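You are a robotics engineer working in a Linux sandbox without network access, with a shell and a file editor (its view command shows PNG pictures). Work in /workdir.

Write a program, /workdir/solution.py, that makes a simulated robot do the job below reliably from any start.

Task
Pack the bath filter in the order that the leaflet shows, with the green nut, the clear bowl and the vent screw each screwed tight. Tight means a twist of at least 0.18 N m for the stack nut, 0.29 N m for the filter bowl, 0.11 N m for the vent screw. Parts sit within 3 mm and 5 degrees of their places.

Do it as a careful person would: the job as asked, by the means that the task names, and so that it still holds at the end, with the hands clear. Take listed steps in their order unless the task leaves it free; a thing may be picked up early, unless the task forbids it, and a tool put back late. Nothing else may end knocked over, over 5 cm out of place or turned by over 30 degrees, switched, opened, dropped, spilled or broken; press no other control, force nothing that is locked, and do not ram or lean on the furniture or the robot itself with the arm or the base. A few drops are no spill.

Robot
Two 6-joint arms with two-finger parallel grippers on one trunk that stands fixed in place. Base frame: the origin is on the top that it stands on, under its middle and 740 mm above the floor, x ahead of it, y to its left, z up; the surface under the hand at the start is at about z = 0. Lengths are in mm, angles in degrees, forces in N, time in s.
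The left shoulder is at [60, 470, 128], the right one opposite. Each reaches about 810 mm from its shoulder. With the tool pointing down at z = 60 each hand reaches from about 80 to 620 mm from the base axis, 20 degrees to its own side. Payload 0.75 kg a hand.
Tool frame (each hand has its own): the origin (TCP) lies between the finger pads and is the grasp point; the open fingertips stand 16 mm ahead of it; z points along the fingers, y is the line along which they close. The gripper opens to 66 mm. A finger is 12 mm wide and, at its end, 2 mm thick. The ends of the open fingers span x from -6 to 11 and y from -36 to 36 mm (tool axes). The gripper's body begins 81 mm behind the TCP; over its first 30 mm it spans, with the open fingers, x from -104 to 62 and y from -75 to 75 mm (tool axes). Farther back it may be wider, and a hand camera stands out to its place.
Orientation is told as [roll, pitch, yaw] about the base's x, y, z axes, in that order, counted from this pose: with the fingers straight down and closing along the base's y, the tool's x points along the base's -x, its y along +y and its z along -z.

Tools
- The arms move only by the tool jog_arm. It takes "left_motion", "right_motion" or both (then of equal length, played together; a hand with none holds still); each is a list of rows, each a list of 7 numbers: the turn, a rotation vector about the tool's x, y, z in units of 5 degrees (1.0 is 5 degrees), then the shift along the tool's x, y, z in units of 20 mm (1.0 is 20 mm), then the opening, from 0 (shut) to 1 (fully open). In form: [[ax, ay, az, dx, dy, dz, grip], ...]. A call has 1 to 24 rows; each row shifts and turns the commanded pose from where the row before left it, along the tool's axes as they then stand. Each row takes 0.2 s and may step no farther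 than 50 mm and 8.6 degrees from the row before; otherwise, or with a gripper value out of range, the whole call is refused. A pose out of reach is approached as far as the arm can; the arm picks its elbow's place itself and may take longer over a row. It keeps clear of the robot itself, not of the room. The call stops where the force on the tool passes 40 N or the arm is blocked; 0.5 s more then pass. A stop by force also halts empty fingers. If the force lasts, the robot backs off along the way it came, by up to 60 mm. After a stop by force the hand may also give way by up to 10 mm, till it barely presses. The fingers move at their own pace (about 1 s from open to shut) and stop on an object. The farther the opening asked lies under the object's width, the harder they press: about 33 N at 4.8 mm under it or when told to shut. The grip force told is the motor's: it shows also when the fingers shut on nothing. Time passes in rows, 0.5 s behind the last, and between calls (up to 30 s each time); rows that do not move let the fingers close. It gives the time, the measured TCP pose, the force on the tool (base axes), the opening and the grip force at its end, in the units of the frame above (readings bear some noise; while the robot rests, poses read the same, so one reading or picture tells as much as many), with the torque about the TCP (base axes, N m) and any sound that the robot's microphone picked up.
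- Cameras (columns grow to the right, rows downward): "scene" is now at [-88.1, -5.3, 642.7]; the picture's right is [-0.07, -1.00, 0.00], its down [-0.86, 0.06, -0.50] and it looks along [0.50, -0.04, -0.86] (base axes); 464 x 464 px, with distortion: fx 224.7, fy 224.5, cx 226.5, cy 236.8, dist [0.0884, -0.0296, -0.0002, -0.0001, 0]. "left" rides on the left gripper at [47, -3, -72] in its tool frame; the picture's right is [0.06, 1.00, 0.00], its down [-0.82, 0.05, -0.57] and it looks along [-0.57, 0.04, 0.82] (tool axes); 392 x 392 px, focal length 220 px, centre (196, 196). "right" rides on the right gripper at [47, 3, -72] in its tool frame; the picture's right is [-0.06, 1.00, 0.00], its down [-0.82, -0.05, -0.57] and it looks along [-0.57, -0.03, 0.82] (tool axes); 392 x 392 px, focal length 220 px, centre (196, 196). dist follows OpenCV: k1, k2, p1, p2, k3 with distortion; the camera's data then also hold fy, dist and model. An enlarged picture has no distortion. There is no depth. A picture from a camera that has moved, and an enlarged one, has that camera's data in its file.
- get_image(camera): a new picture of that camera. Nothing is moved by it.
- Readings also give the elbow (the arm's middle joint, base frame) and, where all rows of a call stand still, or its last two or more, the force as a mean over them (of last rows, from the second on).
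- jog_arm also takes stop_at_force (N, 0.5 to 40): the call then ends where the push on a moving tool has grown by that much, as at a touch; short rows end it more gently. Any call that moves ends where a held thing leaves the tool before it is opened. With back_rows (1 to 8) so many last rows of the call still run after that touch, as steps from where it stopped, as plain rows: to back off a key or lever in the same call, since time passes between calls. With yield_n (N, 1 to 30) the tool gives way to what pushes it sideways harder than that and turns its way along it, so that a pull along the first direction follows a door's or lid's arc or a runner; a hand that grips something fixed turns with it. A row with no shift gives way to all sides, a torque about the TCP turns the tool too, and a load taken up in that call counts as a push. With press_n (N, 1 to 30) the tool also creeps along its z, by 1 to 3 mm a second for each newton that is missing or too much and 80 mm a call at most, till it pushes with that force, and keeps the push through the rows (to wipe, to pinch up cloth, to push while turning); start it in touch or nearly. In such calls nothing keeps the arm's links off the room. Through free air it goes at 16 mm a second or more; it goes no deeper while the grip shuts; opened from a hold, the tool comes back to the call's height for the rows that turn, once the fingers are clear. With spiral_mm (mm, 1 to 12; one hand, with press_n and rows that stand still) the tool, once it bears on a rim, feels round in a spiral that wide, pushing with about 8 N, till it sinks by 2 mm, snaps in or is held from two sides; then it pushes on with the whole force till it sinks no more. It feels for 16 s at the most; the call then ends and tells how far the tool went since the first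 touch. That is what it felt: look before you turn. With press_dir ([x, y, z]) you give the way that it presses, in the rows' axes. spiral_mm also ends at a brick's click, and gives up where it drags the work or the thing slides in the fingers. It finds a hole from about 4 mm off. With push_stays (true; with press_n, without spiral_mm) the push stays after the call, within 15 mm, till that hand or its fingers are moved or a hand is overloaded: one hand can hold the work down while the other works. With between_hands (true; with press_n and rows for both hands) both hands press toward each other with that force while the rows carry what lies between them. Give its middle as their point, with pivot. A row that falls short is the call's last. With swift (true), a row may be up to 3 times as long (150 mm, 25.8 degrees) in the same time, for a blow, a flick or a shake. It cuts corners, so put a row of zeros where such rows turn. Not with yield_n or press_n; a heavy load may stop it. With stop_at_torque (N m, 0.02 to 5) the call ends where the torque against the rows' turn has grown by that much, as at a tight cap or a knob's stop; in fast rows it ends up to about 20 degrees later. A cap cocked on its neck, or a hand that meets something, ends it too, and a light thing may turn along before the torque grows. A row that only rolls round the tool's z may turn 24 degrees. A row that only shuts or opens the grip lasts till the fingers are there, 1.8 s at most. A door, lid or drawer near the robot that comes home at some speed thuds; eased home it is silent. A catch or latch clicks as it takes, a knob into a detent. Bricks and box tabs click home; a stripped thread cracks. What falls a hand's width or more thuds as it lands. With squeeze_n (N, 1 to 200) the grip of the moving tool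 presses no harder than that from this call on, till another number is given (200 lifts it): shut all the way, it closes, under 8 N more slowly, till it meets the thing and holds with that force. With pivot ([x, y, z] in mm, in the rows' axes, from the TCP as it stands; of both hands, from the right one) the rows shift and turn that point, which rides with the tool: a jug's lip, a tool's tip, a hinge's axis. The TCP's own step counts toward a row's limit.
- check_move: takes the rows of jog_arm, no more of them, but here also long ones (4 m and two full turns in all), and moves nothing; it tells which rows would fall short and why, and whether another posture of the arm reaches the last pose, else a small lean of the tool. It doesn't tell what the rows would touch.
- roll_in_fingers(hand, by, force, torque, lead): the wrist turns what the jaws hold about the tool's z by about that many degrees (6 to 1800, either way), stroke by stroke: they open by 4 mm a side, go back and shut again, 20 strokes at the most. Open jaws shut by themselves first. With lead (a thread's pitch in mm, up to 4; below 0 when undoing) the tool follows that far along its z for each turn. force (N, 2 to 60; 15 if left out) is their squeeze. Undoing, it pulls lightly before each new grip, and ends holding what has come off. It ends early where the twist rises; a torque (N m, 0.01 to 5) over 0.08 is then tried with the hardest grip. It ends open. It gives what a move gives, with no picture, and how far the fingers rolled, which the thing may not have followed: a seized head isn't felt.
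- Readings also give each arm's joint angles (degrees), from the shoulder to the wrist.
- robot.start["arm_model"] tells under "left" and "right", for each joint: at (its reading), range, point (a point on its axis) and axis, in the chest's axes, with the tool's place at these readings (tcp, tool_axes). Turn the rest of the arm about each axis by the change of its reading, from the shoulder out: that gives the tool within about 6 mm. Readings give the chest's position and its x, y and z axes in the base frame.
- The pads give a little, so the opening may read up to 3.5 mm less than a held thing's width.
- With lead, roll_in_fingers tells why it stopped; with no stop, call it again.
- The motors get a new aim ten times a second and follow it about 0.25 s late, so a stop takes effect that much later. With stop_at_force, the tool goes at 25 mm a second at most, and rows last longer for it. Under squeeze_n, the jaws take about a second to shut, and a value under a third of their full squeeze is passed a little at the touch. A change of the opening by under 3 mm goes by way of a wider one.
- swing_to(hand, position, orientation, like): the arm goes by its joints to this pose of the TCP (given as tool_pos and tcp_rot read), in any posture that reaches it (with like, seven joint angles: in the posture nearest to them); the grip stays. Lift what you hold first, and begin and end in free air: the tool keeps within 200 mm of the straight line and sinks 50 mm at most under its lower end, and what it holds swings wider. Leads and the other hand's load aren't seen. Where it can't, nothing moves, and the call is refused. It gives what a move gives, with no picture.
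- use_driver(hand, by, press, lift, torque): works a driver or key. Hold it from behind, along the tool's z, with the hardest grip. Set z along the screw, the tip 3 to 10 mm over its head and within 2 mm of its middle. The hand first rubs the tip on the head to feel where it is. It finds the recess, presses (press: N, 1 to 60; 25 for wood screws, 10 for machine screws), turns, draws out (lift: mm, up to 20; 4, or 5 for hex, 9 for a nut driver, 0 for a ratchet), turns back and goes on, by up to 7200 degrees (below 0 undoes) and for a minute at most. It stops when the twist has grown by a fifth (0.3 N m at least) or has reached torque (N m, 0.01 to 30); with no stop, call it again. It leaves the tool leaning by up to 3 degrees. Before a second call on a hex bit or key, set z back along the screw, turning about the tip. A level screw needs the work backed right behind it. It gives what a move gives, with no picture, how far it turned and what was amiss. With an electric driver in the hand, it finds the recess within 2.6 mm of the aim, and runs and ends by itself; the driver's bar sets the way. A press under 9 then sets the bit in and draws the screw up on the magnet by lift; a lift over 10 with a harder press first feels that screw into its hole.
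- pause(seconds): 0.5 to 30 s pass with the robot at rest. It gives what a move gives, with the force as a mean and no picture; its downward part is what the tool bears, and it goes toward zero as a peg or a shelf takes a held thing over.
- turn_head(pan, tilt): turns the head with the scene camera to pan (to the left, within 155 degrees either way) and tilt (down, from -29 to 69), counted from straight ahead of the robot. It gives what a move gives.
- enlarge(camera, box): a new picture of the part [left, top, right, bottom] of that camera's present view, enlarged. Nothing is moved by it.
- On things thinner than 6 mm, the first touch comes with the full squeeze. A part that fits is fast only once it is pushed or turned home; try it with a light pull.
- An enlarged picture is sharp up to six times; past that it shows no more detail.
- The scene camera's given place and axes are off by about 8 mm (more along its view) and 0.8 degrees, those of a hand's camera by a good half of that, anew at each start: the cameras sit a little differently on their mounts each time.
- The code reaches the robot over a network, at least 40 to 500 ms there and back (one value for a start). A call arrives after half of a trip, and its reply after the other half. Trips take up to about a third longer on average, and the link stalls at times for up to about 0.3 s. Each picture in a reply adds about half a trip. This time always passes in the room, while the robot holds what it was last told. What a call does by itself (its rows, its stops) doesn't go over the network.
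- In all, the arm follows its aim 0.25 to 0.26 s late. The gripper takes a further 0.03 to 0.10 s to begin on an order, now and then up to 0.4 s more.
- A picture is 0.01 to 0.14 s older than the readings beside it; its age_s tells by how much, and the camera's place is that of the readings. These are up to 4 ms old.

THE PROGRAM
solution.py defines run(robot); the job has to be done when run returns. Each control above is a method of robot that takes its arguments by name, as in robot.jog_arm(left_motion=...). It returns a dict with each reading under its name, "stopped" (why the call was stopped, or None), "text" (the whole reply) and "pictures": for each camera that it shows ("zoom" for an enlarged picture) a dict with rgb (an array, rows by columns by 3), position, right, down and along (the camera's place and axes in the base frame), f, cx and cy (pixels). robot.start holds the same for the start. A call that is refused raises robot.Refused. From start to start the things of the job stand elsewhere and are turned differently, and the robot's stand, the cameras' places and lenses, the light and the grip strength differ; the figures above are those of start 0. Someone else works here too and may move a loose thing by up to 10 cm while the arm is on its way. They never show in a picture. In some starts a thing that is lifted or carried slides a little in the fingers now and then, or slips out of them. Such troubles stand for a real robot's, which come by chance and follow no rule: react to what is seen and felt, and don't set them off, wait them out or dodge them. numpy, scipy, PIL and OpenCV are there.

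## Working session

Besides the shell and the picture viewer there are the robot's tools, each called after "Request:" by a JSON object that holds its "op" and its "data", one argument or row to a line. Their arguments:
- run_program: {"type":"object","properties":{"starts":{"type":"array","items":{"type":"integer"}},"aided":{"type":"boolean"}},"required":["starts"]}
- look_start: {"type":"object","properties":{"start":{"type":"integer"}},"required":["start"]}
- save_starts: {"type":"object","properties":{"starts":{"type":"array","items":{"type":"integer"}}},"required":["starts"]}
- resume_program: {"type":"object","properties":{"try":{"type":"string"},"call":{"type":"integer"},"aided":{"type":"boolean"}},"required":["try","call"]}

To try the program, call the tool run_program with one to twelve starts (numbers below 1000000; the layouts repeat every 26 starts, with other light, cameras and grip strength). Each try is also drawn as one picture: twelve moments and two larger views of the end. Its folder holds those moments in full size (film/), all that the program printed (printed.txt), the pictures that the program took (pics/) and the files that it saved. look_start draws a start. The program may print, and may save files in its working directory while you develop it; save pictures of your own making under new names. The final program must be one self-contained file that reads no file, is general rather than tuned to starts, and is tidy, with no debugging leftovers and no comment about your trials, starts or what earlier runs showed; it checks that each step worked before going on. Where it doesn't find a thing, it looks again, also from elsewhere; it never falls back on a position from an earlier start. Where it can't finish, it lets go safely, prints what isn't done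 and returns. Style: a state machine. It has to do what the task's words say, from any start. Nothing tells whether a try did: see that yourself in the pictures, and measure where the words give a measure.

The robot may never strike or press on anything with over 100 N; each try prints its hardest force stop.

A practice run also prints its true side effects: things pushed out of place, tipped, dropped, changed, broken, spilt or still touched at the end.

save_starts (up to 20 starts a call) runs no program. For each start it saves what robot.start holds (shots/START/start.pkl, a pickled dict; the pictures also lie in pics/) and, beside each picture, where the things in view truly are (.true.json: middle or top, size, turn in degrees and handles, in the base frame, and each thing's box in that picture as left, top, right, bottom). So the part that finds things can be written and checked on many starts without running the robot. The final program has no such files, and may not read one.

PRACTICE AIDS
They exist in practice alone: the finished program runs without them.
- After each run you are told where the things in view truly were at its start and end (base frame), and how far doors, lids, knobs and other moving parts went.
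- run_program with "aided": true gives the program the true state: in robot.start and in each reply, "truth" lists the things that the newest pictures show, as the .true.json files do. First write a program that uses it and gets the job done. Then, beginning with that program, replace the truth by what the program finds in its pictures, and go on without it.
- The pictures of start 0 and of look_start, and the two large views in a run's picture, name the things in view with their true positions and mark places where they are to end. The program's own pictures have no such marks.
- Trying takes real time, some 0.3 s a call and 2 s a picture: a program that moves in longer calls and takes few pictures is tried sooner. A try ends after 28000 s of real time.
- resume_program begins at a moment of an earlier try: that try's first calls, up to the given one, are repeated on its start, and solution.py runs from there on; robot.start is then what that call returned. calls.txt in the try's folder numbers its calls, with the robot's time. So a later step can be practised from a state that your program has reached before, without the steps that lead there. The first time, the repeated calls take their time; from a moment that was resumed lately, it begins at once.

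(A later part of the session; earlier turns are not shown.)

```bash
cd /workdir && ls && wc -l src/*.py && cat build.sh && cat src/e_arm.py
```

```text
__pycache__
an1.py
an2.py
an3.py
an36.py
an36b.py
an36c.py
an4.py
an5.py
an6.py
an7.py
build.sh
chk.py
dev.py
devrun.py
dig.py
e1.py
e2.py
e3.py
e40.py
ed.py
exp2.py
exp3.py
exp4.py
exp5.py
kin.py
lib.py
mont.py
montage.py
ov.py
pics
runs
shots
solution.py
src
src_v1
src_v2
src_v3
start0
t1.py
t10.py
t11.py
t12.py
t13.py
t14.py
t15.py
t2.py
t3.py
t4.py
t5.py
t6.py
t7.py
t8.py
t9.py
t_cal.py
t_fing.py
t_fing2.py
t_head.py
t_model.py
tm.py
v
vv.py
x1.py
x2.py
x3.py
xw.py
  131 src/a_geometry.py
  590 src/b_vision.py
  185 src/c_calib.py
  173 src/d_world.py
  149 src/e_arm.py
  190 src/f_plan.py
  585 src/g_job.py
   13 src/h_run.py
 2016 total
#!/bin/sh
# usage: build.sh [extra files]  -> solution.py
cd /workdir; cat src/[a-z]_*.py "$@" > solution.py; python3 -m py_compile solution.py


# ---------------------------------------------------------------------------- the arms


class Arm:
    """One arm, moved in true poses. It leads each joint by its sag and its friction."""

    ROW_SHIFT, ROW_TURN, ROWS = 36.0, 6.5, 24
    ROLL_STIFFNESS = 0.17  # N m a degree

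    def __init__(self, robot, hand):
        self.robot, self.hand = robot, hand
        self.model = ArmModel(hand)
        self.grip = 1.0
        self.command = None
        self.station = None
        self.trim = np.zeros((2, 6))
        self.note(robot.start)
        p, axes = forward(hand, self.q)
        self.camera_bias = robot.start["pictures"][hand]["position"] - p - axes @ self.model.mount[0]

    def note(self, reply):
        """Takes over the readings of a reply."""
        self.q = inverse(self.hand, np.array(reply[self.hand + "_tool_pos"]), from_rpy(reply[self.hand + "_tcp_rot"]))
        self.opening = reply[self.hand + "_width"]
        self.readings = list(reply[self.hand + "_joint angles"])
        self.twist = -np.array(reply[self.hand + "_moment"]) @ forward(self.hand, self.q)[1][:, 2]
        if reply["stopped"]:
            self.command = None
        return reply

    @property
    def pose(self):
        return self.model.true_pose(self.q)

    def joints_of_camera(self, eye, axes):
        tool = axes @ self.model.mount[1].T
        return inverse(self.hand, eye - self.camera_bias - tool @ self.model.mount[0], tool)

    def lead(self, q, sense):
        """The joint command under which the joints, moving in these senses, come to rest at q."""
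        load = gravity_load(self.hand, q)
        sag = [0, 0.09, 0, 0, 0, 0] + load * [0, 0.14, 0.12, 0, 0.3, 0]
        friction = [0.13, 0.16, 0, 0.12, 0.12, 0.11] + np.abs(load) * [0, 0.09, 0.08, 0, 0, 0]
        rising = (1 + sense) / 2
        return q - sag + sense * friction + rising * self.trim[1] + (1 - rising) * self.trim[0]

    def resume(self):
        """Makes the commanded pose known again after a call that chose its own."""
        p, axes = forward(self.hand, self.lead(self.q, np.zeros(6)))
        try:
            self.note(self.robot.swing_to(hand=self.hand, position=p.tolist(), orientation=to_rpy(axes).tolist(),
                                          like=self.readings))
            self.command = p, axes
        except self.robot.Refused:
            self.command = forward(self.hand, self.q)

    def rows_to(self, p, axes):
        """Rows that take the command to this read pose."""
        p0, axes0 = self.command
        step = turn_vector(axes0.T @ axes)
        count = int(max(norm(p - p0) / 49, norm(step) / 8.5)) + 1
        self.command = p, axes
        return [np.r_[step / count / 5, (p - p0) @ axes0 @ turn(step * k / count) / count / 20, self.grip].tolist()
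                for k in range(count)]

    def allows(self, stations):
        """Whether the robot, which keeps clear of itself, would go on through these read joint angles."""
        if self.command is None:
            self.resume()
        poses = [self.command] + [forward(self.hand, q) for q in [*np.linspace(self.q, stations[0], 7)[1:], *stations[1:]]]
        rows = [np.r_[turn_vector(axes0.T @ axes) / 5, (p - p0) @ axes0 / 20, self.grip].tolist()
                for (p0, axes0), (p, axes) in zip(poses, poses[1:])]
        return "fall short" not in self.robot.check_move(**{self.hand + "_motion": rows})["text"]

    def send(self, rows, **options):
        for first in range(0, len(rows), self.ROWS):
            reply = self.note(self.robot.jog_arm(**{self.hand + "_motion": rows[first:first + self.ROWS]}, **options))
            if reply["stopped"]:
                break
        return reply

    def follow(self, joints, learn=0.3, **options):
        """Passes through these read joint angles, one to a row."""
        if self.command is None:
            self.resume()
        rows, at = [], self.q
        for q in joints:
            sense = np.where(np.abs(q - at) > 0.012, np.sign(q - at), 0)
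            at = np.where(sense != 0, q, at)
            rows += self.rows_to(*forward(self.hand, self.lead(q, sense)))
        reply = self.send(rows, **options)
        if not reply["stopped"]:
            miss = np.clip(q - self.q, -0.4, 0.4)
            self.trim = np.clip(self.trim + learn * miss * np.array([sense < 0, sense > 0]), -0.8, 0.8)
        return reply

    def nudge(self, shift, rows=1, **options):
        """Shifts the fingertips a little by the joints that stick least; a coordinate given as nan is left free."""
        bound = ~np.isnan(shift)

        def tip(q):
            p, axes = forward(self.hand, q)
            return (p + FINGERTIP * axes[:, 2])[bound]

        jacobian = np.array([(tip(self.q + 0.1 * e) - tip(self.q)) / 0.1 for e in np.eye(6)]).T
        ease = np.diag([1, 0, bound[2], 0, bound[0], 0]) + 1e-4 * np.eye(6)
        change = ease @ jacobian.T @ np.linalg.solve(jacobian @ ease @ jacobian.T, shift[bound])
        return self.follow([self.q + change * (k + 1) / rows for k in range(rows)], **options)

    def line(self, p, axes=None, step=12.0):
        """Read joint angles along the straight line from here to a true pose."""
        p0, axes0 = self.pose
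        change = np.zeros(3) if axes is None else turn_vector(axes0.T @ axes)
        count = int(max(norm(p - p0) / step, norm(change) / self.ROW_TURN)) + 1
        return [self.model.joints_for(p0 + t * (p - p0), axes0 @ turn(t * change))
                for t in np.arange(1, count + 1) / count]

    def move(self, p, axes=None, step=12.0, **options):
        return self.follow(self.line(p, axes, step), **options)

    def sweep(self, stations):
        """Goes by the joints through these read joint angles, easing in and out."""
        stations = np.array([self.q, *stations])
        lengths = [max(np.abs(b - a).sum() / 2 / self.ROW_TURN, np.abs(b - a).max() / self.ROW_TURN,
                       norm(forward(self.hand, b)[0] - forward(self.hand, a)[0]) / self.ROW_SHIFT, 1e-3)
                   for a, b in zip(stations, stations[1:])]
        marks = np.r_[0, np.cumsum(lengths)]
        count = int(marks[-1]) + 3
        pace = np.cumsum(np.minimum(np.minimum(np.arange(count) + 1, count - np.arange(count)), 2.5))
        return self.follow(np.array([np.interp(pace / pace[-1] * marks[-1], marks, column) for column in stations.T]).T)

    def set_opening(self, width, **options):
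        """Moves the fingers alone; 0 shuts them as hard as they can."""
        self.grip = float(np.clip(width / FULL_OPENING, 0, 1))
        return self.send([[0, 0, 0, 0, 0, 0, self.grip]], **options)

    def let_go(self, width):
        """Stops pushing and twisting, then opens the fingers."""
        self.follow([self.q], learn=0)
        return self.set_opening(width)

    def spin(self, angle, pace, drop=0.0, **options):
        """Turns the last joint to this angle, by `pace` a row, while the tool sinks by `drop`."""
        p, axes = self.pose
        goal = np.r_[self.model.joints_for(p - drop * UP, axes)[:5] if drop else self.q[:5], angle]
        rows = int(abs(angle - self.q[5]) / pace) + 1
        return self.follow(np.linspace(self.q, goal, rows + 1)[1:], learn=0, **options)
```

```bash
cd /workdir && cat src/f_plan.py && cat src/h_run.py
```

```text
# ---------------------------------------------------------------------------- planning


@dataclass(frozen=True)
class Step:
    """A step of the leaflet, with the heights that the part's lowest point passes on its way."""
    kind: str
    hover: float  # where it is measured
    mouth: float  # where it meets what it goes on
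    rest: float  # where it comes to rest when lowered
    seat: float  # where it ends
    pitch: float = 0.0
    twist: float = 0.0  # the torque that counts as tight, N m

    @property
    def entry(self):
        """Where it is brought over the filter."""
        return max(self.hover, ROD_TOP + 20)


STACK = ("grid disc", "felt pad", "grid disc", "carbon pad", "grid disc", "felt pad",
         "grid disc", "carbon pad", "grid disc", "felt pad", "press disc")
STEPS = (Step("seal ring", BOSS_TOP + 22, BOSS_TOP, 33.5, 30.2),
         *(Step(kind, ROD_TOP + 30, ROD_TOP, BOSS_TOP + 8 * k, BOSS_TOP + 8 * k) for k, kind in enumerate(STACK)),
         Step("stack nut", ROD_TOP + 20, ROD_TOP, 139.0, 131.2, 1.25, 0.18),
         Step("filter bowl", ROD_TOP + 20, 131.4, 42.0, 34.0, 3.0, 0.29),
         Step("vent screw", 177.0, 164.2, 163.7, 157.5, 1.25, 0.11))
SMALL_SCREWS = ("stack nut", "vent screw")

# How high over a part's lowest point the fingertips end when they pick it up, and when they screw it.
PICK_LEVEL = {"stack nut": 5.0, "filter bowl": 75.0, "vent screw": 7.0}
SCREW_LEVEL = {"stack nut": 8.5, "filter bowl": 82.0, "vent screw": 7.5}
# The point on the tool's z about which a screwed part is held.
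PINCH = 12.0
# A hand that leans this much lets the rod pass between its finger rail and its bracket.
THREADING_LEAN = 24.0
# How far over a part the fingertips stop for a first look at it.
LOOK_GAP = 35.0
# The least room that a grasp is tried with; the fingers may nudge a neighbour.
LEAST_ROOM = -6.0


@dataclass
class Hold:
    """How a hand holds an upright part: the tool's axes at heading 0, and the part's middle in the tool frame."""
    arm: Arm
    part: Part
    attitude: np.ndarray
    seat: np.ndarray
    opening: float

    @property
    def depth(self):
        """How far the fingertips reach under the part's top."""
        return self.part.shape.half - (self.attitude @ ([0, 0, FINGERTIP + 3] - self.seat))[2]

    @property
    def lean(self):
        return angle_between(self.attitude[:, 2], -UP)

    def pose(self, centre, heading):
        axes = about_z(heading) @ self.attitude
        return centre - axes @ self.seat, axes

    def joints(self, centre, heading):
        return self.arm.model.joints_for(*self.pose(centre, heading))

    def part_pose(self):
        """Where the held part is now, and its axes."""
        p, axes = self.arm.pose
        return p + axes @ self.seat, axes @ self.attitude.T

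    def correct(self, fit):
        """Takes over how a picture shows the part lying in the fingers."""
        p, axes = self.arm.pose
        self.seat = (fit.centre - p) @ axes
        tilted = self.attitude @ axes.T @ fit.axes[:, 2]
        self.attitude = turn(np.cross(tilted, UP) / np.sinc(angle_between(tilted, UP) / 180) * 180 / np.pi) @ self.attitude

    def load(self):
        """Points of the held part in the tool frame."""
        shape = self.part.shape
        heights = np.linspace(-shape.sole, shape.half, int(shape.half / 8) + 2)
        return self.seat + np.vstack([circle(shape.radius, z, 12).points for z in heights]) @ self.attitude


def fingertip_hold(arm, part, lean, spin=0.0, gap=6.0):
    """The hold in which the fingertips reach down the part's side to the level that suits it."""
    axes = leaning(0, lean, spin)
    lowest = (np.array([[-6, 0, FINGERTIP], [8.4, 0, FINGERTIP + 0.5]]) @ axes.T)[:, 2].min()
    raised = part.kind == "seal ring" and part.centre[2] > 8
    level = PICK_LEVEL.get(part.kind, -3.0 if raised else 0.7)
    pinch = {"filter bowl": [2, 0, 0], "stack nut": [1, 0, PINCH], "vent screw": [1, 0, PINCH]}.get(part.kind, [3, 0, 14])
    middle = at_height(axes @ pinch, lowest - level + part.shape.sole)
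    return Hold(arm, part, axes, middle @ axes, min(2 * (part.shape.radius + gap), FULL_OPENING))


def least_lean(arm, point, elbow=31.0):
    """The smallest lean at which the fingers reach this point with the elbow still bent by that much."""
    for lean in range(40):
        axes = leaning(outward(arm.hand, point), lean)
        if arm.model.joints_for(point - PINCH * axes[:, 2], axes)[2] >= elbow:
            break
    return lean


def headings_about(hand, point, step=10):
    """Headings, beginning with the one in which the arm stretches to the point."""
    return [(outward(hand, point) + side * off, off) for off in range(0, 181, step) for side in ((1, -1) if off % 180 else (1,))]


def near_robot(point):
    return any(norm(point[:2] - foot) < 230 for foot, _ in ROBOT_FEET)


def best_heading(world, hold, centre, enough=8.0):
    """The heading that leaves most room for lowering the hold to `centre`, less a toll for odd and failed ones."""
    best = LEAST_ROOM, None
    for heading, off in headings_about(hold.arm.hand, centre):
        if best[0] >= enough - off / 60:
            break
        failed = sum(hand == hold.arm.hand and abs((heading - old + 180) % 360 - 180) < 25 for hand, old in hold.part.failures)
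        joints = [hold.joints(centre + height * UP, heading) for height in (0, hold.depth + 10, hold.depth + LOOK_GAP)]
        if all(in_range(q) for q in joints):
            room = min(world.arm_clearance(hold.arm, q, hold.opening, but=hold.part) for q in joints)
            merit = min(room, enough) - off / 60 - 2 * failed
            above = np.clip(hold.joints(centre + 200 * UP, heading), *JOINT_RANGE)
            if merit > best[0] and (not near_robot(centre) or hold.arm.allows([above, *joints[::-1]])):
                best = merit, heading
    return best


def best_grasp(world, holds):
    """Of these holds, the one that leaves most room for picking up a well seen part: room, heading, hold."""
    options = [(*best_heading(world, hold, hold.part.centre), hold) for hold in holds]
    options = [option for option in options if option[1] is not None]
    return max(options, key=lambda option: option[0] + min(option[2].part.seen, 3), default=(LEAST_ROOM, None, None))


def free_spots(world, part, near):
    """Places on the bench with room all round for this part, the nearest first."""
    grid = np.stack(np.meshgrid(np.arange(110, 470, 15.0), np.arange(-350, 220, 15.0), [part.shape.sole]), -1).reshape(-1, 3)
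    room = np.minimum(world.distances(at_height(grid, -99), but=part) - part.shape.radius, 45)
    order = np.argsort(norm(grid - near) - 8 * room)
    return [grid[k] for k in order if room[k] > 10 and norm(grid[k] - part.centre) > 25 and not near_robot(grid[k])]


def within_reach(hand, p, axes):
    """Joint angles for a read pose, drawn in toward the shoulder as far as the arm's reach demands."""
    inward = unit(at_height(SHOULDER[hand] - p, 0))
    for pull in range(0, 400, 10):
        q = inverse(hand, p + pull * inward, axes)
        if q[2] >= JOINT_RANGE[0, 2]:
            break
    return np.clip(q, *JOINT_RANGE)


def route(world, arm, goal, opening, hold=None):
    """Stations on a free way to these joint angles: straight if that is clear, else over the top."""
    options = {"load": hold.load(), "but": hold.part} if hold else {}

    def room(stations):
        least = np.inf
        for a, b in zip([arm.q, *stations], stations):
            for q in np.linspace(a, b, int(np.abs(b - a).max() / 2.5) + 2):
                way = min(norm(forward(arm.hand, q)[0] - end) for end in ends)
                wanted = min(tight + 0.3 * way, 28.0)
                least = min(least, world.arm_clearance(arm, q, opening, **options) - wanted)
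                if least <= best[0]:
                    return least
        return least

    def raised(q, height, pull):
        p, axes = forward(arm.hand, q)
        return within_reach(arm.hand, at_height(p, max(p[2], height)) + pull * unit(at_height(SHOULDER[arm.hand] - p, 0)), axes)

    ends = [forward(arm.hand, q)[0] for q in (arm.q, goal)]
    tight = min(world.arm_clearance(arm, q, opening, **options) for q in (arm.q, goal)) - 2
    ways = [[goal]]
    for height in (110, 205, 250, 310):
        ways += [[raised(arm.q, height, 0), raised(goal, height, 0), goal],
                 [raised(arm.q, height, 0), raised((arm.q + goal) / 2, height, 90), raised(goal, height, 0), goal]]
    best = -np.inf, None
    for way in ways:
        best = max(best, (room(way), way), key=lambda option: option[0])
        if best[0] >= 0:
            break
    return best[1]




def run(robot):
    job = Job(robot)
    state = job.survey
    while state:
        try:
            state = state()
        except robot.Refused as refusal:
            print("A move was refused:", refusal)
            for arm in job.arms.values():
                arm.command = None
            state = None if state == job.give_up else job.give_up
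```

```bash
cd /workdir && sed -n 1,330p src/g_job.py
```

```text
# ---------------------------------------------------------------------------- the job


class Cameras:
    """Takes pictures and places them by the calibration."""

    def __init__(self, robot, arms):
        self.robot, self.arms = robot, arms
        self.models = {"scene": SceneModel(), **{hand: arm.model for hand, arm in arms.items()}}
        self.bench = dict.fromkeys(self.models, np.full(3, 140.0))

    def placed(self, picture, camera):
        view = View(picture, camera, self.arms.get(camera))
        self.models[camera].place(view)
        return view

    def picture(self, camera):
        reply = self.robot.get_image(camera=camera)
        view = self.placed(reply["pictures"][camera], camera)
        if view.joints is not None:
            self.arms[camera].q = view.joints
        colour = view.bench_colour()
        if colour is not None:
            self.bench[camera] = colour
        view.balance(self.bench[camera])
        return view

    def closer(self, view, point, radius):
        """An enlarged picture of what lies within `radius` of the point in that view."""
        half = int(np.clip(radius * view.pixels_per_mm(point), view.size / 12, view.size / 2))
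        u, v = np.clip(view.project(point), half, view.size - half).astype(int).tolist()
        reply = self.robot.enlarge(camera=view.camera, box=[u - half, v - half, u + half, v + half])
        zoom = self.placed(reply["pictures"]["zoom"], view.camera)
        if zoom.joints is not None:
            zoom.joints = view.joints
            self.models[view.camera].place(zoom)
            zoom.axes = view.axes @ view.told[1].T @ zoom.told[1]
        zoom.balance(view.bench_colour_in(zoom))
        return zoom


# Where the right hand looks from, counted from the head: x, y, z, lean, and the x, y that its camera turns to.
SURVEY = ((-30, -260, 225, 10, -250, -150), (10, -140, 215, -5, -100, 0), (-60, -170, 215, 20, 0, 0),
          (-170, -170, 235, -12, 0, -230), (-220, -90, 215, 8, 100, 0), (-130, -60, 215, 0, 0, 0),
          (-160, 20, 215, 25, 0, 0), (0, -30, 225, 22, -200, 0))


# The offsets at which a part feels for the rod or the hole, one after the other.
FEELERS = [np.zeros(3)] * 2 + [radius * about_z(angle + 30 * (radius > 2))[:, 0]
                               for radius in (1.4, 2.6) for angle in (0, 180, 60, 240, 120, 300)]
STROKE = 150.0
MOST_TRIES = 12


class Job:
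    """The state machine. Each state is a method that returns the next one."""

    def __init__(self, robot):
        self.robot = robot
        self.arms = {hand: Arm(robot, hand) for hand in HANDS}
        self.cameras = Cameras(robot, self.arms)
        self.world = None
        self.done = 0
        self.tries = self.searches = self.pokes = self.strokes = 0
        self.hold = self.heading = self.level = None
        self.aside = self.tight = False
        self.camera_errors = {}

    @property
    def step(self):
        return STEPS[self.done]

    @property
    def loose_kinds(self):
        return [kind for kind in SHAPES if any(step.kind == kind for step in STEPS[self.done:])]

    def on_axis(self, level):
        """Where the present part's middle is when its lowest point is at this level on the filter's axis."""
        return self.world.head.centre + (level + ALL_SHAPES[self.step.kind].sole) * UP

    # ------------------------------------------------------------------------ moving

    def other(self, arm):
        return next(other for other in self.arms.values() if other is not arm)

    def go(self, arm, goal, station=None, hold=None):
        """Takes an arm to these joint angles on a free way; tells whether it got there."""
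        arm.station = None
        for _ in range(3):
            opening = arm.opening if hold else max(arm.opening, arm.grip * FULL_OPENING)
            arm.sweep(route(self.world, arm, goal, opening, hold) if self.world else [goal])
            if np.abs(arm.q - goal).max() < 3:
                arm.station = station
                return True
            if hold and not self.holding():
                break
        return False

    def park(self, arm):
        if arm.station != "parked":
            self.go(arm, arm.model.joints_for(np.array([280, SHOULDER[arm.hand][1], 320]), leaning(0, 0)), "parked")

    def park_both(self):
        for arm in self.arms.values():
            self.park(arm)

    def watch(self, arm):
        """Brings this hand's camera to look at the filter from the side."""
        if arm.station != "watching":
            heading = outward(arm.hand, self.world.head.centre)
            axes = leaning(heading, 44)
            eye = at_height(self.world.head.centre - 265 * about_z(heading)[:, 0], 200)
            arm.grip = 1.0
            self.go(arm, arm.model.joints_for(eye - axes @ arm.model.mount[0], axes), "watching")

    def travel(self, centre, loaded):
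        """Takes the hold to `centre`, with the other arm out of the way."""
        self.park(self.other(self.hold.arm))
        return self.go(self.hold.arm, self.hold.joints(centre, self.heading), hold=self.hold if loaded else None)

    def miss(self, goal):
        return goal - self.hold.part_pose()[0]

    def bring(self, goal, step=8.0):
        return self.hold.arm.move(*self.hold.pose(goal, self.heading), step=step)

    def sink_to(self, goal, step=6.0):
        self.bring(goal, step)
        for _ in range(2):
            miss = self.miss(goal)
            self.log("  sink", miss @ about_z(self.heading))
            if not -4 < miss[2] < -0.8:
                break
            self.hold.arm.nudge(miss * [np.nan, np.nan, 0.9], learn=0.1)

    def centre_on(self, goal, tolerance):
        """Nudges the hold over `goal`, harder while the joints stick."""
        gain = 0.85
        for _ in range(5):
            miss = self.miss(goal)
            self.log("  centre", miss @ about_z(self.heading))
            if norm(miss[:2]) < tolerance or norm(miss) > 15:
                break
            self.hold.arm.nudge(miss * [gain, gain, 0.8 if abs(miss[2]) > 2 else np.nan])
            stuck = self.miss(goal)[:2] @ miss[:2] > 0.6 * miss[:2] @ miss[:2]
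            gain = gain + 0.6 if stuck else 0.85

    def withdraw(self, way):
        """Draws the open hand up and back from the filter, leaning it as far as its reach demands."""
        arm = self.hold.arm
        p, axes = arm.pose
        pinch = p + PINCH * axes[:, 2] - way * leaning(self.heading, THREADING_LEAN)[:, 2]
        axes = leaning(self.heading, max(least_lean(arm, pinch), angle_between(axes[:, 2], -UP)))
        arm.move(pinch - PINCH * axes[:, 2], axes)

    def holding(self):
        return self.hold.arm.grip == 0 and abs(self.hold.arm.opening - 2 * self.hold.part.shape.radius + 2.5) < 5

    # ------------------------------------------------------------------------ looking

    def overview(self, pan):
        self.park_both()
        self.robot.turn_head(pan=pan, tilt=56)
        whole = self.cameras.picture("scene")
        return whole, [self.cameras.closer(whole, np.array([x, y, 0.0]), 190) for x in (430, 150) for y in (130, -110, -350)]

    def look_around(self, head):
        """Pictures of the whole bench from both hands' cameras."""
        views = []
        for arm, side in zip(self.arms.values(), (1, -1)):
            for x, y, z, lean, look_x, look_y in SURVEY:
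                p = head + [x, side * y, z]
                heading = outward(arm.hand, p)
                spin = (heading - bearing([look_x - x, side * (look_y - y)]) + 180) % 360 - 180
                self.go(arm, within_reach(arm.hand, p, leaning(heading, lean, np.clip(spin, -150, 150))))
                views.append(self.cameras.picture(arm.hand))
            self.park(arm)
        return views

    def close_views(self, point, radius):
        """Enlarged pictures of a place at the filter from the working hand and from the watching one."""
        arm = self.hold.arm
        self.watch(self.other(arm))
        views = [self.cameras.closer(self.cameras.picture(hand), point, radius) for hand in (arm.hand, self.other(arm).hand)]
        stack = [cylinder for cylinder in self.world.fitted if cylinder[0] == SHAPES["press disc"].radius]
        for view in views:
            view.screens = [fingers(*arm.pose, arm.opening),
                            solid([(BOSS_RADIUS - 2, 0, BOSS_TOP - 2), *stack[-1:]], self.world.head.centre)]
        return views

    def post(self, view):
        """Which camera took the picture, and at which station."""
        return view.camera, self.arms[view.camera].station

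    def landmark(self):
        """The fixed thing nearest to where the present part goes on: its kind and place."""
        centre = self.world.head.centre
        if self.step.kind == "vent screw":
            return "nipple", centre + (self.step.mouth - ALL_SHAPES["nipple"].half) * UP
        if self.step.kind == "filter bowl":
            return "stack nut", centre + (STEPS[self.done - 1].seat + SHAPES["stack nut"].sole) * UP
        return "rod", centre

    def measure(self):
        """Finds the held part from both hands' cameras, set true on a landmark of the filter."""
        part = self.hold.part
        tall = part.kind == "filter bowl"
        centre, axes = self.hold.part_pose()
        own, side = self.close_views(centre - (part.shape.sole + (-10 if tall else 10)) * UP, 70 if tall else 48)
        for view, reach, trust in ((own, 2.0, [1, 1, 0]), (side, 5.0, [1, 1, 1])):
            view.screens.append(solid(sections(part.kind), centre, axes, 3.0))
            error = camera_error(view, *self.landmark(), self.world.head.axes, reach)
            view.screens.pop()
            self.log("  error", view.camera, error)
            if error is not None:
                self.camera_errors[self.post(view)] = error * trust
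            view.eye = view.eye + self.camera_errors.get(self.post(view), 0)
        fit = fit_held(own, side, part.kind, centre, axes, 6 if tall else 21)
        self.log("rod", view=own, fit=[fit, Fit(*self.landmark(), self.world.head.axes, 1, 1)])
        self.log("rod", view=side, fit=[fit, Fit(*self.landmark(), self.world.head.axes, 1, 1)])
        self.log("held", self.hold.arm.opening, fit and ((fit.centre - centre) @ about_z(self.heading), fit.tilt, fit.visible, fit.support))
        return fit

    def fitted_height(self):
        """How far over its seat the present part sits on the filter, or None where it isn't seen there."""
        kind, seat = self.step.kind, self.on_axis(self.step.seat)
        if kind in STACK:
            views = [self.cameras.picture(self.hold.arm.hand)]
            fit = fit_outline(views, kind, seat, spread=(1, 1, 3))
        else:
            views = self.close_views(self.on_axis(self.step.seat) - (50 * UP if kind == "filter bowl" else 0), 45)
            for view in views:
                view.eye = view.eye + self.camera_errors.get(self.post(view), 0)
            fit = fit_on_filter(views, kind, seat, 18)
        for view in views:
            self.log("rod" if kind not in STACK else "placed", view=view, fit=fit)
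        self.log("placed", fit and (fit.centre - seat, fit.tilt, fit.visible, fit.support))
        if fit is None or fit.support < (0.25 if self.tight else 0.4) or (kind in SMALL_SCREWS and wall_colour(views[-1], fit) < 0.3):
            return None
        return fit.centre[2] - seat[2]

    # ------------------------------------------------------------------------ planning

    def working_holds(self, part):
        """The holds in which this part can be put in its place."""
        entry = self.on_axis(self.step.entry)
        leans = {arm: THREADING_LEAN for arm in self.arms.values()}
        if part.kind in SMALL_SCREWS:
            leans = {arm: least_lean(arm, entry, 29) for arm in leans}
        holds = [fingertip_hold(arm, part, lean) for arm, lean in leans.items() if lean <= max(min(leans.values()) + 2, 5)]
        return [hold for hold in holds if in_range(hold.joints(entry, outward(hold.arm.hand, entry)))]

    def put_down(self):
        """Sets the held part on a free spot from which it can be worked with; tells whether that went well."""
        hold, part = self.hold, self.hold.part
        part.failures = []
        for spot in free_spots(self.world, part, self.world.head.centre - [120, 60, 0])[:40]:
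            room, heading = best_heading(self.world, hold, spot)
            if room > 4 and best_grasp(self.world, self.working_holds(Part(part.kind, spot)))[0] > 4:
                break
        else:
            spot = part.centre
            heading = best_heading(self.world, hold, spot)[1]
        if heading is None:
            return False
        self.heading = heading
        self.log("aside", spot, heading)
        if not (self.travel(spot + 45 * UP, loaded=True) and self.holding()):
            return False
        self.bring(spot + 9 * UP)
        self.sink_to(spot + 0.3 * UP)
        part.centre = at_height(hold.part_pose()[0], spot[2])
        self.world.add(part)
        return self.holding()

    def open_and_rise(self):
        arm = self.hold.arm
        arm.let_go(self.hold.opening)
        arm.move(arm.pose[0] + (self.hold.depth + 20) * UP)

    # ------------------------------------------------------------------------ states: finding and fetching

    def survey(self):
        """Calibrates the cameras and arms on the parts, and maps the bench."""
        self.tries += 1
        if self.tries > 3:
            return self.give_up
        whole, views = self.overview((-15, 5, -30)[self.tries - 1])
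        head = find_head(views)
        if head is None:
            return self.survey
        views += self.look_around(at_height(head.centre, 0))
        parts, misfit = calibrate(self.cameras.models, views)
        self.cameras.models["scene"].place(whole)
        head = find_head(views)
        head = head and fit_outline(views, "rod", at_height(head.centre, 0), head.axes, 2.0, (2, 2, 0), yaw=1.0, by_colour=False)
        if head is None or misfit > 1.5:
            return self.survey
        self.world = World(head, leaflet_blocks(whole))
        self.world.parts = [Part(part.kind, part.centre) for part in parts]
        bowl = find_bowl(views)
        if bowl:
            self.world.parts.append(Part("filter bowl", at_height(bowl.centre, BOWL.middle)))
        self.world.map_clutter(views)
        self.log("misfit", misfit, "head", head.centre, head.support, [(p.kind[:4], p.centre[:2].round()) for p in self.world.parts])
        self.tries = 0
        return self.choose

    def choose(self):
        """Settles which part to fetch with which hand, and whether it has to be set in a better place first."""
        self.tries += 1
        if self.tries > MOST_TRIES:
            return self.give_up
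        parts = [part for part in self.world.parts if part.kind == self.step.kind]
        if not parts:
            return self.search
        if any(near_robot(part.centre) for part in parts):
            self.park_both()
        room, self.heading, self.hold = best_grasp(self.world, [hold for part in parts for hold in self.working_holds(part)])
        self.aside = room < 1.5
        if self.aside:
            others = [fingertip_hold(arm, part, lean, spin, 5) for lean, spin in ((24, 0), (10, 0), (0, 0), (20, 180))
                      for part in parts for arm in self.arms.values()]
            room, self.heading, self.hold = best_grasp(self.world, others)
        if self.hold is None:
            self.world.parts = [part for part in self.world.parts if part not in parts]
            return self.search
        self.log("choose", self.step.kind, self.hold.arm.hand, self.hold.part.centre, room, self.heading, self.hold.lean, self.aside)
        return self.approach
```

```bash
cd /workdir && sed -n 330,590p src/g_job.py
```

```text
    def search(self):
        """Looks for what isn't where it was: with the scene camera first, then also with the hands'."""
        self.searches += 1
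        if self.searches > 5:
            return self.give_up
        whole, views = self.overview((-15, 10, -30)[self.searches % 3])
        if self.searches > 1:
            views += self.look_around(self.world.head.centre)
        for view in views:
            self.world.notice(view, kinds=self.loose_kinds)
        bowl = self.step.kind != "vent screw" and find_bowl(views)
        if bowl and norm((bowl.centre - self.world.head.centre)[:2]) > BOX_HALF:
            self.world.parts = [part for part in self.world.parts if part.kind != "filter bowl"]
            self.world.add(Part("filter bowl", at_height(bowl.centre, BOWL.middle)))
        self.log("search", [(p.kind[:4], p.centre[:2].round()) for p in self.world.parts], view=whole)
        return self.choose

    def relocate(self, fit, view):
        """Takes over where a picture from the hand shows the chosen part; gives how far that is from before."""
        part = self.hold.part
        anchor = (part.shape.half - 4) * UP if part.kind == "filter bowl" else 0
        before, part.centre = part.centre, on_level(view.eye, fit.centre + anchor, (part.centre + anchor)[2]) - anchor
        return norm(part.centre - before)

    def approach(self):
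        """Goes over the part and checks that it, and what lies about it, is as planned."""
        hold, arm, part = self.hold, self.hold.arm, self.hold.part
        arm.grip = hold.opening / FULL_OPENING
        planned, known = part.centre, list(self.world.parts)
        if not self.travel(planned + (hold.depth + LOOK_GAP) * UP, loaded=False):
            part.failures.append((arm.hand, self.heading))
            return self.choose
        view = self.cameras.picture(arm.hand)
        self.world.notice(view, kinds=self.loose_kinds, around=planned, within=100)
        new = [other for other in self.world.parts if other not in known]
        fit = fit_outline([view], part.kind, part.centre, spread=(6, 6, 3))
        self.log("look", fit and (fit.centre - planned, fit.visible, fit.support), [(p.kind, p.centre) for p in new], view=view, fit=fit)
        if fit is None or fit.support < 0.45:
            self.world.parts.remove(part)
            return self.choose if any(other.kind == part.kind for other in new) else self.search
        self.relocate(fit, view)
        return self.grasp if norm(part.centre - planned) < 5 and not new else self.choose

    def grasp(self):
        """Looks again from close by, takes the part and lifts it."""
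        hold, arm, part = self.hold, self.hold.arm, self.hold.part
        self.bring(part.centre + (hold.depth + 5) * UP)
        view = self.cameras.picture(arm.hand)
        view.screens = [fingers(*view.tool, view.opening)]
        fit = fit_outline([view], part.kind, part.centre, reach=2.5, spread=(3, 3, 1.5), by_colour=False)
        self.log("rod", fit and (fit.centre - part.centre, fit.visible, fit.support), view=view, fit=fit)
        if fit is None or fit.support < 0.45 or self.relocate(fit, view) > 6:
            return self.back_off
        self.sink_to(part.centre)
        self.centre_on(part.centre, 2.0)
        if self.miss(part.centre)[2] < -3.5 or norm(self.miss(part.centre)[:2]) > 3.5:
            return self.back_off
        arm.set_opening(0)
        self.log("shut", arm.opening, self.miss(part.centre))
        if not self.holding():
            return self.back_off
        self.bring(part.centre + 45 * UP, 12)
        self.world.parts.remove(part)
        if not self.holding():
            return self.lost
        return self.set_aside if self.aside else self.carry

    def back_off(self):
        """Gives up this grasp."""
        part = self.hold.part
        self.open_and_rise()
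        part.failures.append((self.hold.arm.hand, self.heading))
        if len(part.failures) >= 3:
            self.world.parts.remove(part)
        return self.choose

    def lost(self):
        """The part has left the fingers."""
        self.log("LOST", self.hold.arm.opening, self.hold.arm.pose[0])
        self.hold.arm.let_go(self.hold.opening)
        self.searches = 0
        return self.search

    def set_aside(self):
        if self.put_down():
            self.open_and_rise()
            return self.choose
        return self.give_up if self.holding() else self.lost

    def carry(self):
        entry = self.on_axis(self.step.entry)
        self.heading = outward(self.hold.arm.hand, entry)
        self.pokes = 0
        arrived = self.travel(entry, loaded=True)
        if not self.holding():
            return self.lost
        return self.align if arrived else self.set_aside

    # ------------------------------------------------------------------------ states: fitting

    def align(self):
        """Measures how the part lies in the fingers, just over what it is to go on."""
        hover = self.on_axis(self.step.hover)
        if norm(self.miss(hover)) > 6:
            self.bring(hover)
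        fit = self.measure() if self.holding() else None
        if not self.holding():
            return self.release
        if fit and fit.support > 0.45:
            self.hold.correct(fit)
        fit_to_go = in_range(self.hold.joints(self.on_axis(self.step.mouth), self.heading))
        if fit_to_go and self.pokes < len(FEELERS) and (self.step.pitch or self.hold.lean > THREADING_LEAN - 6):
            return self.insert
        self.hold.arm.move(self.hold.arm.pose[0] + max(self.miss(self.on_axis(self.step.entry))[2], 0) * UP)
        return self.set_aside

    def insert(self):
        """Sets the part gently on the rod, the boss, the stack or the hole, and feels whether it goes on."""
        arm, step = self.hold.arm, self.step
        mouth = self.on_axis(step.mouth) + FEELERS[self.pokes] @ about_z(self.heading).T
        self.pokes += 1
        if self.miss(mouth)[2] < -20:
            self.bring(mouth + 14 * UP)
        self.sink_to(mouth + 4 * UP)
        self.centre_on(mouth + 4 * UP, 0.5)
        arm.nudge(self.miss(mouth - 6.5 * UP), rows=5, learn=0)
        self.log("entered", self.miss(mouth) @ about_z(self.heading))
        if not self.holding():
            return self.release
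        if step.kind in SMALL_SCREWS:
            return self.start_thread
        return self.lower if self.miss(mouth)[2] > 2.5 else self.align

    def lower(self):
        """Leads the part down to where it rests."""
        rest = self.on_axis(self.step.rest)
        for offset in FEELERS[1:6]:
            self.sink_to(rest + offset + 0.5 * UP, 7)
            if not self.holding() or self.miss(rest)[2] > -4:
                break
            self.bring(self.hold.part_pose()[0] + 6 * UP)
        self.level, self.strokes, self.tight = self.step.rest + 1, 0, False
        return self.screw if self.step.pitch and self.holding() else self.release

    def start_thread(self):
        """Turns the nut or screw under a light push, and makes sure that it has caught before letting go of it."""
        arm, step = self.hold.arm, self.step
        start = arm.q[5]
        arm.spin(STROKE, 6, drop=step.mouth - step.rest + 3, stop_at_torque=0.3)
        depth = self.miss(self.on_axis(step.mouth))[2]
        caught = depth > 4
        if not caught and self.holding():
            arm.nudge(np.array([np.nan, np.nan, 6.0]), rows=3, learn=0, stop_at_force=25)
            caught = depth - self.miss(self.on_axis(step.mouth))[2] < 2.5
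        self.log("started", arm.q[5], depth, self.miss(self.on_axis(step.mouth)), caught, arm.twist)
        if not self.holding():
            return self.release
        if caught:
            self.level = np.clip(step.mouth - depth, step.rest - 0.5, step.mouth)
            self.strokes, self.tight = 0, False
            return self.screw
        arm.move(arm.pose[0] + 6 * UP)
        arm.spin(start, 8)
        return self.align

    def regrip(self):
        """Lets go, winds the wrist back and grips the part anew, with the tool as upright as the reach allows."""
        arm, kind = self.hold.arm, self.step.kind
        arm.let_go(self.hold.opening)
        pinch = self.world.head.centre + (self.level + SCREW_LEVEL[kind] + FINGERTIP + 0.5 - PINCH) * UP
        axes = leaning(outward(arm.hand, pinch), least_lean(arm, pinch))
        low, high = (arm.model.joints_for(pinch - PINCH * axes[:, 2] + lift * UP, axes) for lift in (0, 4))
        arm.sweep([np.r_[high[:5], arm.q[5]], np.r_[high[:5], -STROKE]])
        for _ in range(3):
            arm.follow(np.linspace(np.r_[high[:5], -STROKE], np.r_[low[:5], -STROKE], 3))
            p, axes = arm.pose
            miss = pinch - p - PINCH * axes[:, 2]
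            self.log("  regrip", miss, arm.q)
            if norm(miss[:2]) < 2 and abs(miss[2]) < 1.8:
                break
        arm.set_opening(0)

    def screw(self):
        """One stroke, which ends where the twist rises."""
        arm, step = self.hold.arm, self.step
        if self.strokes == 0 or arm.q[5] > STROKE - 40:
            self.strokes += 1
            if self.strokes > (step.rest - step.seat) / step.pitch * 180 / STROKE + 4:
                return self.release
            self.regrip()
        if not self.holding():
            return self.release
        start, last_turn = arm.q[5], self.level - step.seat < 1.2 * step.pitch + 2.5
        drop = min(step.pitch * (STROKE - start) / 360, self.level - step.seat)
        reply = arm.spin(STROKE, 4 if last_turn else 8, drop, stop_at_torque=0.13)
        self.level = max(self.level - step.pitch * (arm.q[5] - start) / 360, step.seat)
        self.log("stroke", self.level, arm.q[5], arm.twist, arm.opening, arm.pose[0] - self.world.head.centre)
        return self.tighten if reply["stopped"] or arm.twist > 0.15 else self.screw

    def tighten(self):
        """Turns on by little steps until the wrist's torque, less its friction, is well over what counts as tight."""
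        arm, needed = self.hold.arm, self.step.twist
        wanted, twists = 1.3 * needed + 0.12, []
        while len(twists) < 10 and arm.q[5] < JOINT_RANGE[1, 5] - 3 and self.holding():
            arm.spin(arm.q[5] + 2 + wanted / Arm.ROLL_STIFFNESS, 1.5)
            twists.append(arm.twist)
            self.log("  twist", arm.q[5], arm.twist, arm.opening)
            if twists[-1] >= wanted or max(twists[-2:]) < 0.12:
                break
        self.tight = max(twists, default=0) >= (wanted if len(twists) < 10 else needed + 0.12)
        return self.release if self.tight else self.screw

    def release(self):
        """Opens the fingers and draws the hand back along them."""
        arm = self.hold.arm
        arm.let_go(self.hold.opening)
        if abs(arm.q[5]) > 30:
            arm.spin(0, 8)
        self.withdraw(45)
        return self.inspect

    def inspect(self):
        """Checks that the part sits in its place before the next step begins."""
        step = self.step
        height = self.fitted_height()
        if height is None:
            self.withdraw(35)
            return self.lost
        if step.pitch and not (self.tight and height < 4):
            self.tries += 1
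            self.level, self.strokes = step.seat + max(height, 0), 0
            return self.screw if self.tries <= MOST_TRIES else self.give_up
        if height > 4:
            return self.give_up
        middle = self.on_axis(step.seat)[2]
        self.world.fitted += [(radius, 0, middle + high) for radius, _, high in sections(step.kind)]
        self.withdraw(35)
        self.done += 1
        self.tries = self.searches = 0
        self.tight = False
        return self.choose if self.done < len(STEPS) else self.finish

    def finish(self):
        self.park_both()
        print("The filter is packed, and its nut, bowl and vent screw are tight.")

    def give_up(self):
        """Sets down what is held, clears the hands and tells what is left."""
        if self.hold and self.hold.arm.grip == 0:
            to_mouth = self.miss(self.on_axis(self.step.mouth))
            if self.holding() and (to_mouth[2] < 0 or norm(to_mouth[:2]) > 5):
                self.put_down()
            self.open_and_rise()
        self.park_both()
        print("Not done:", ", ".join(step.kind for step in STEPS[self.done:]))
```

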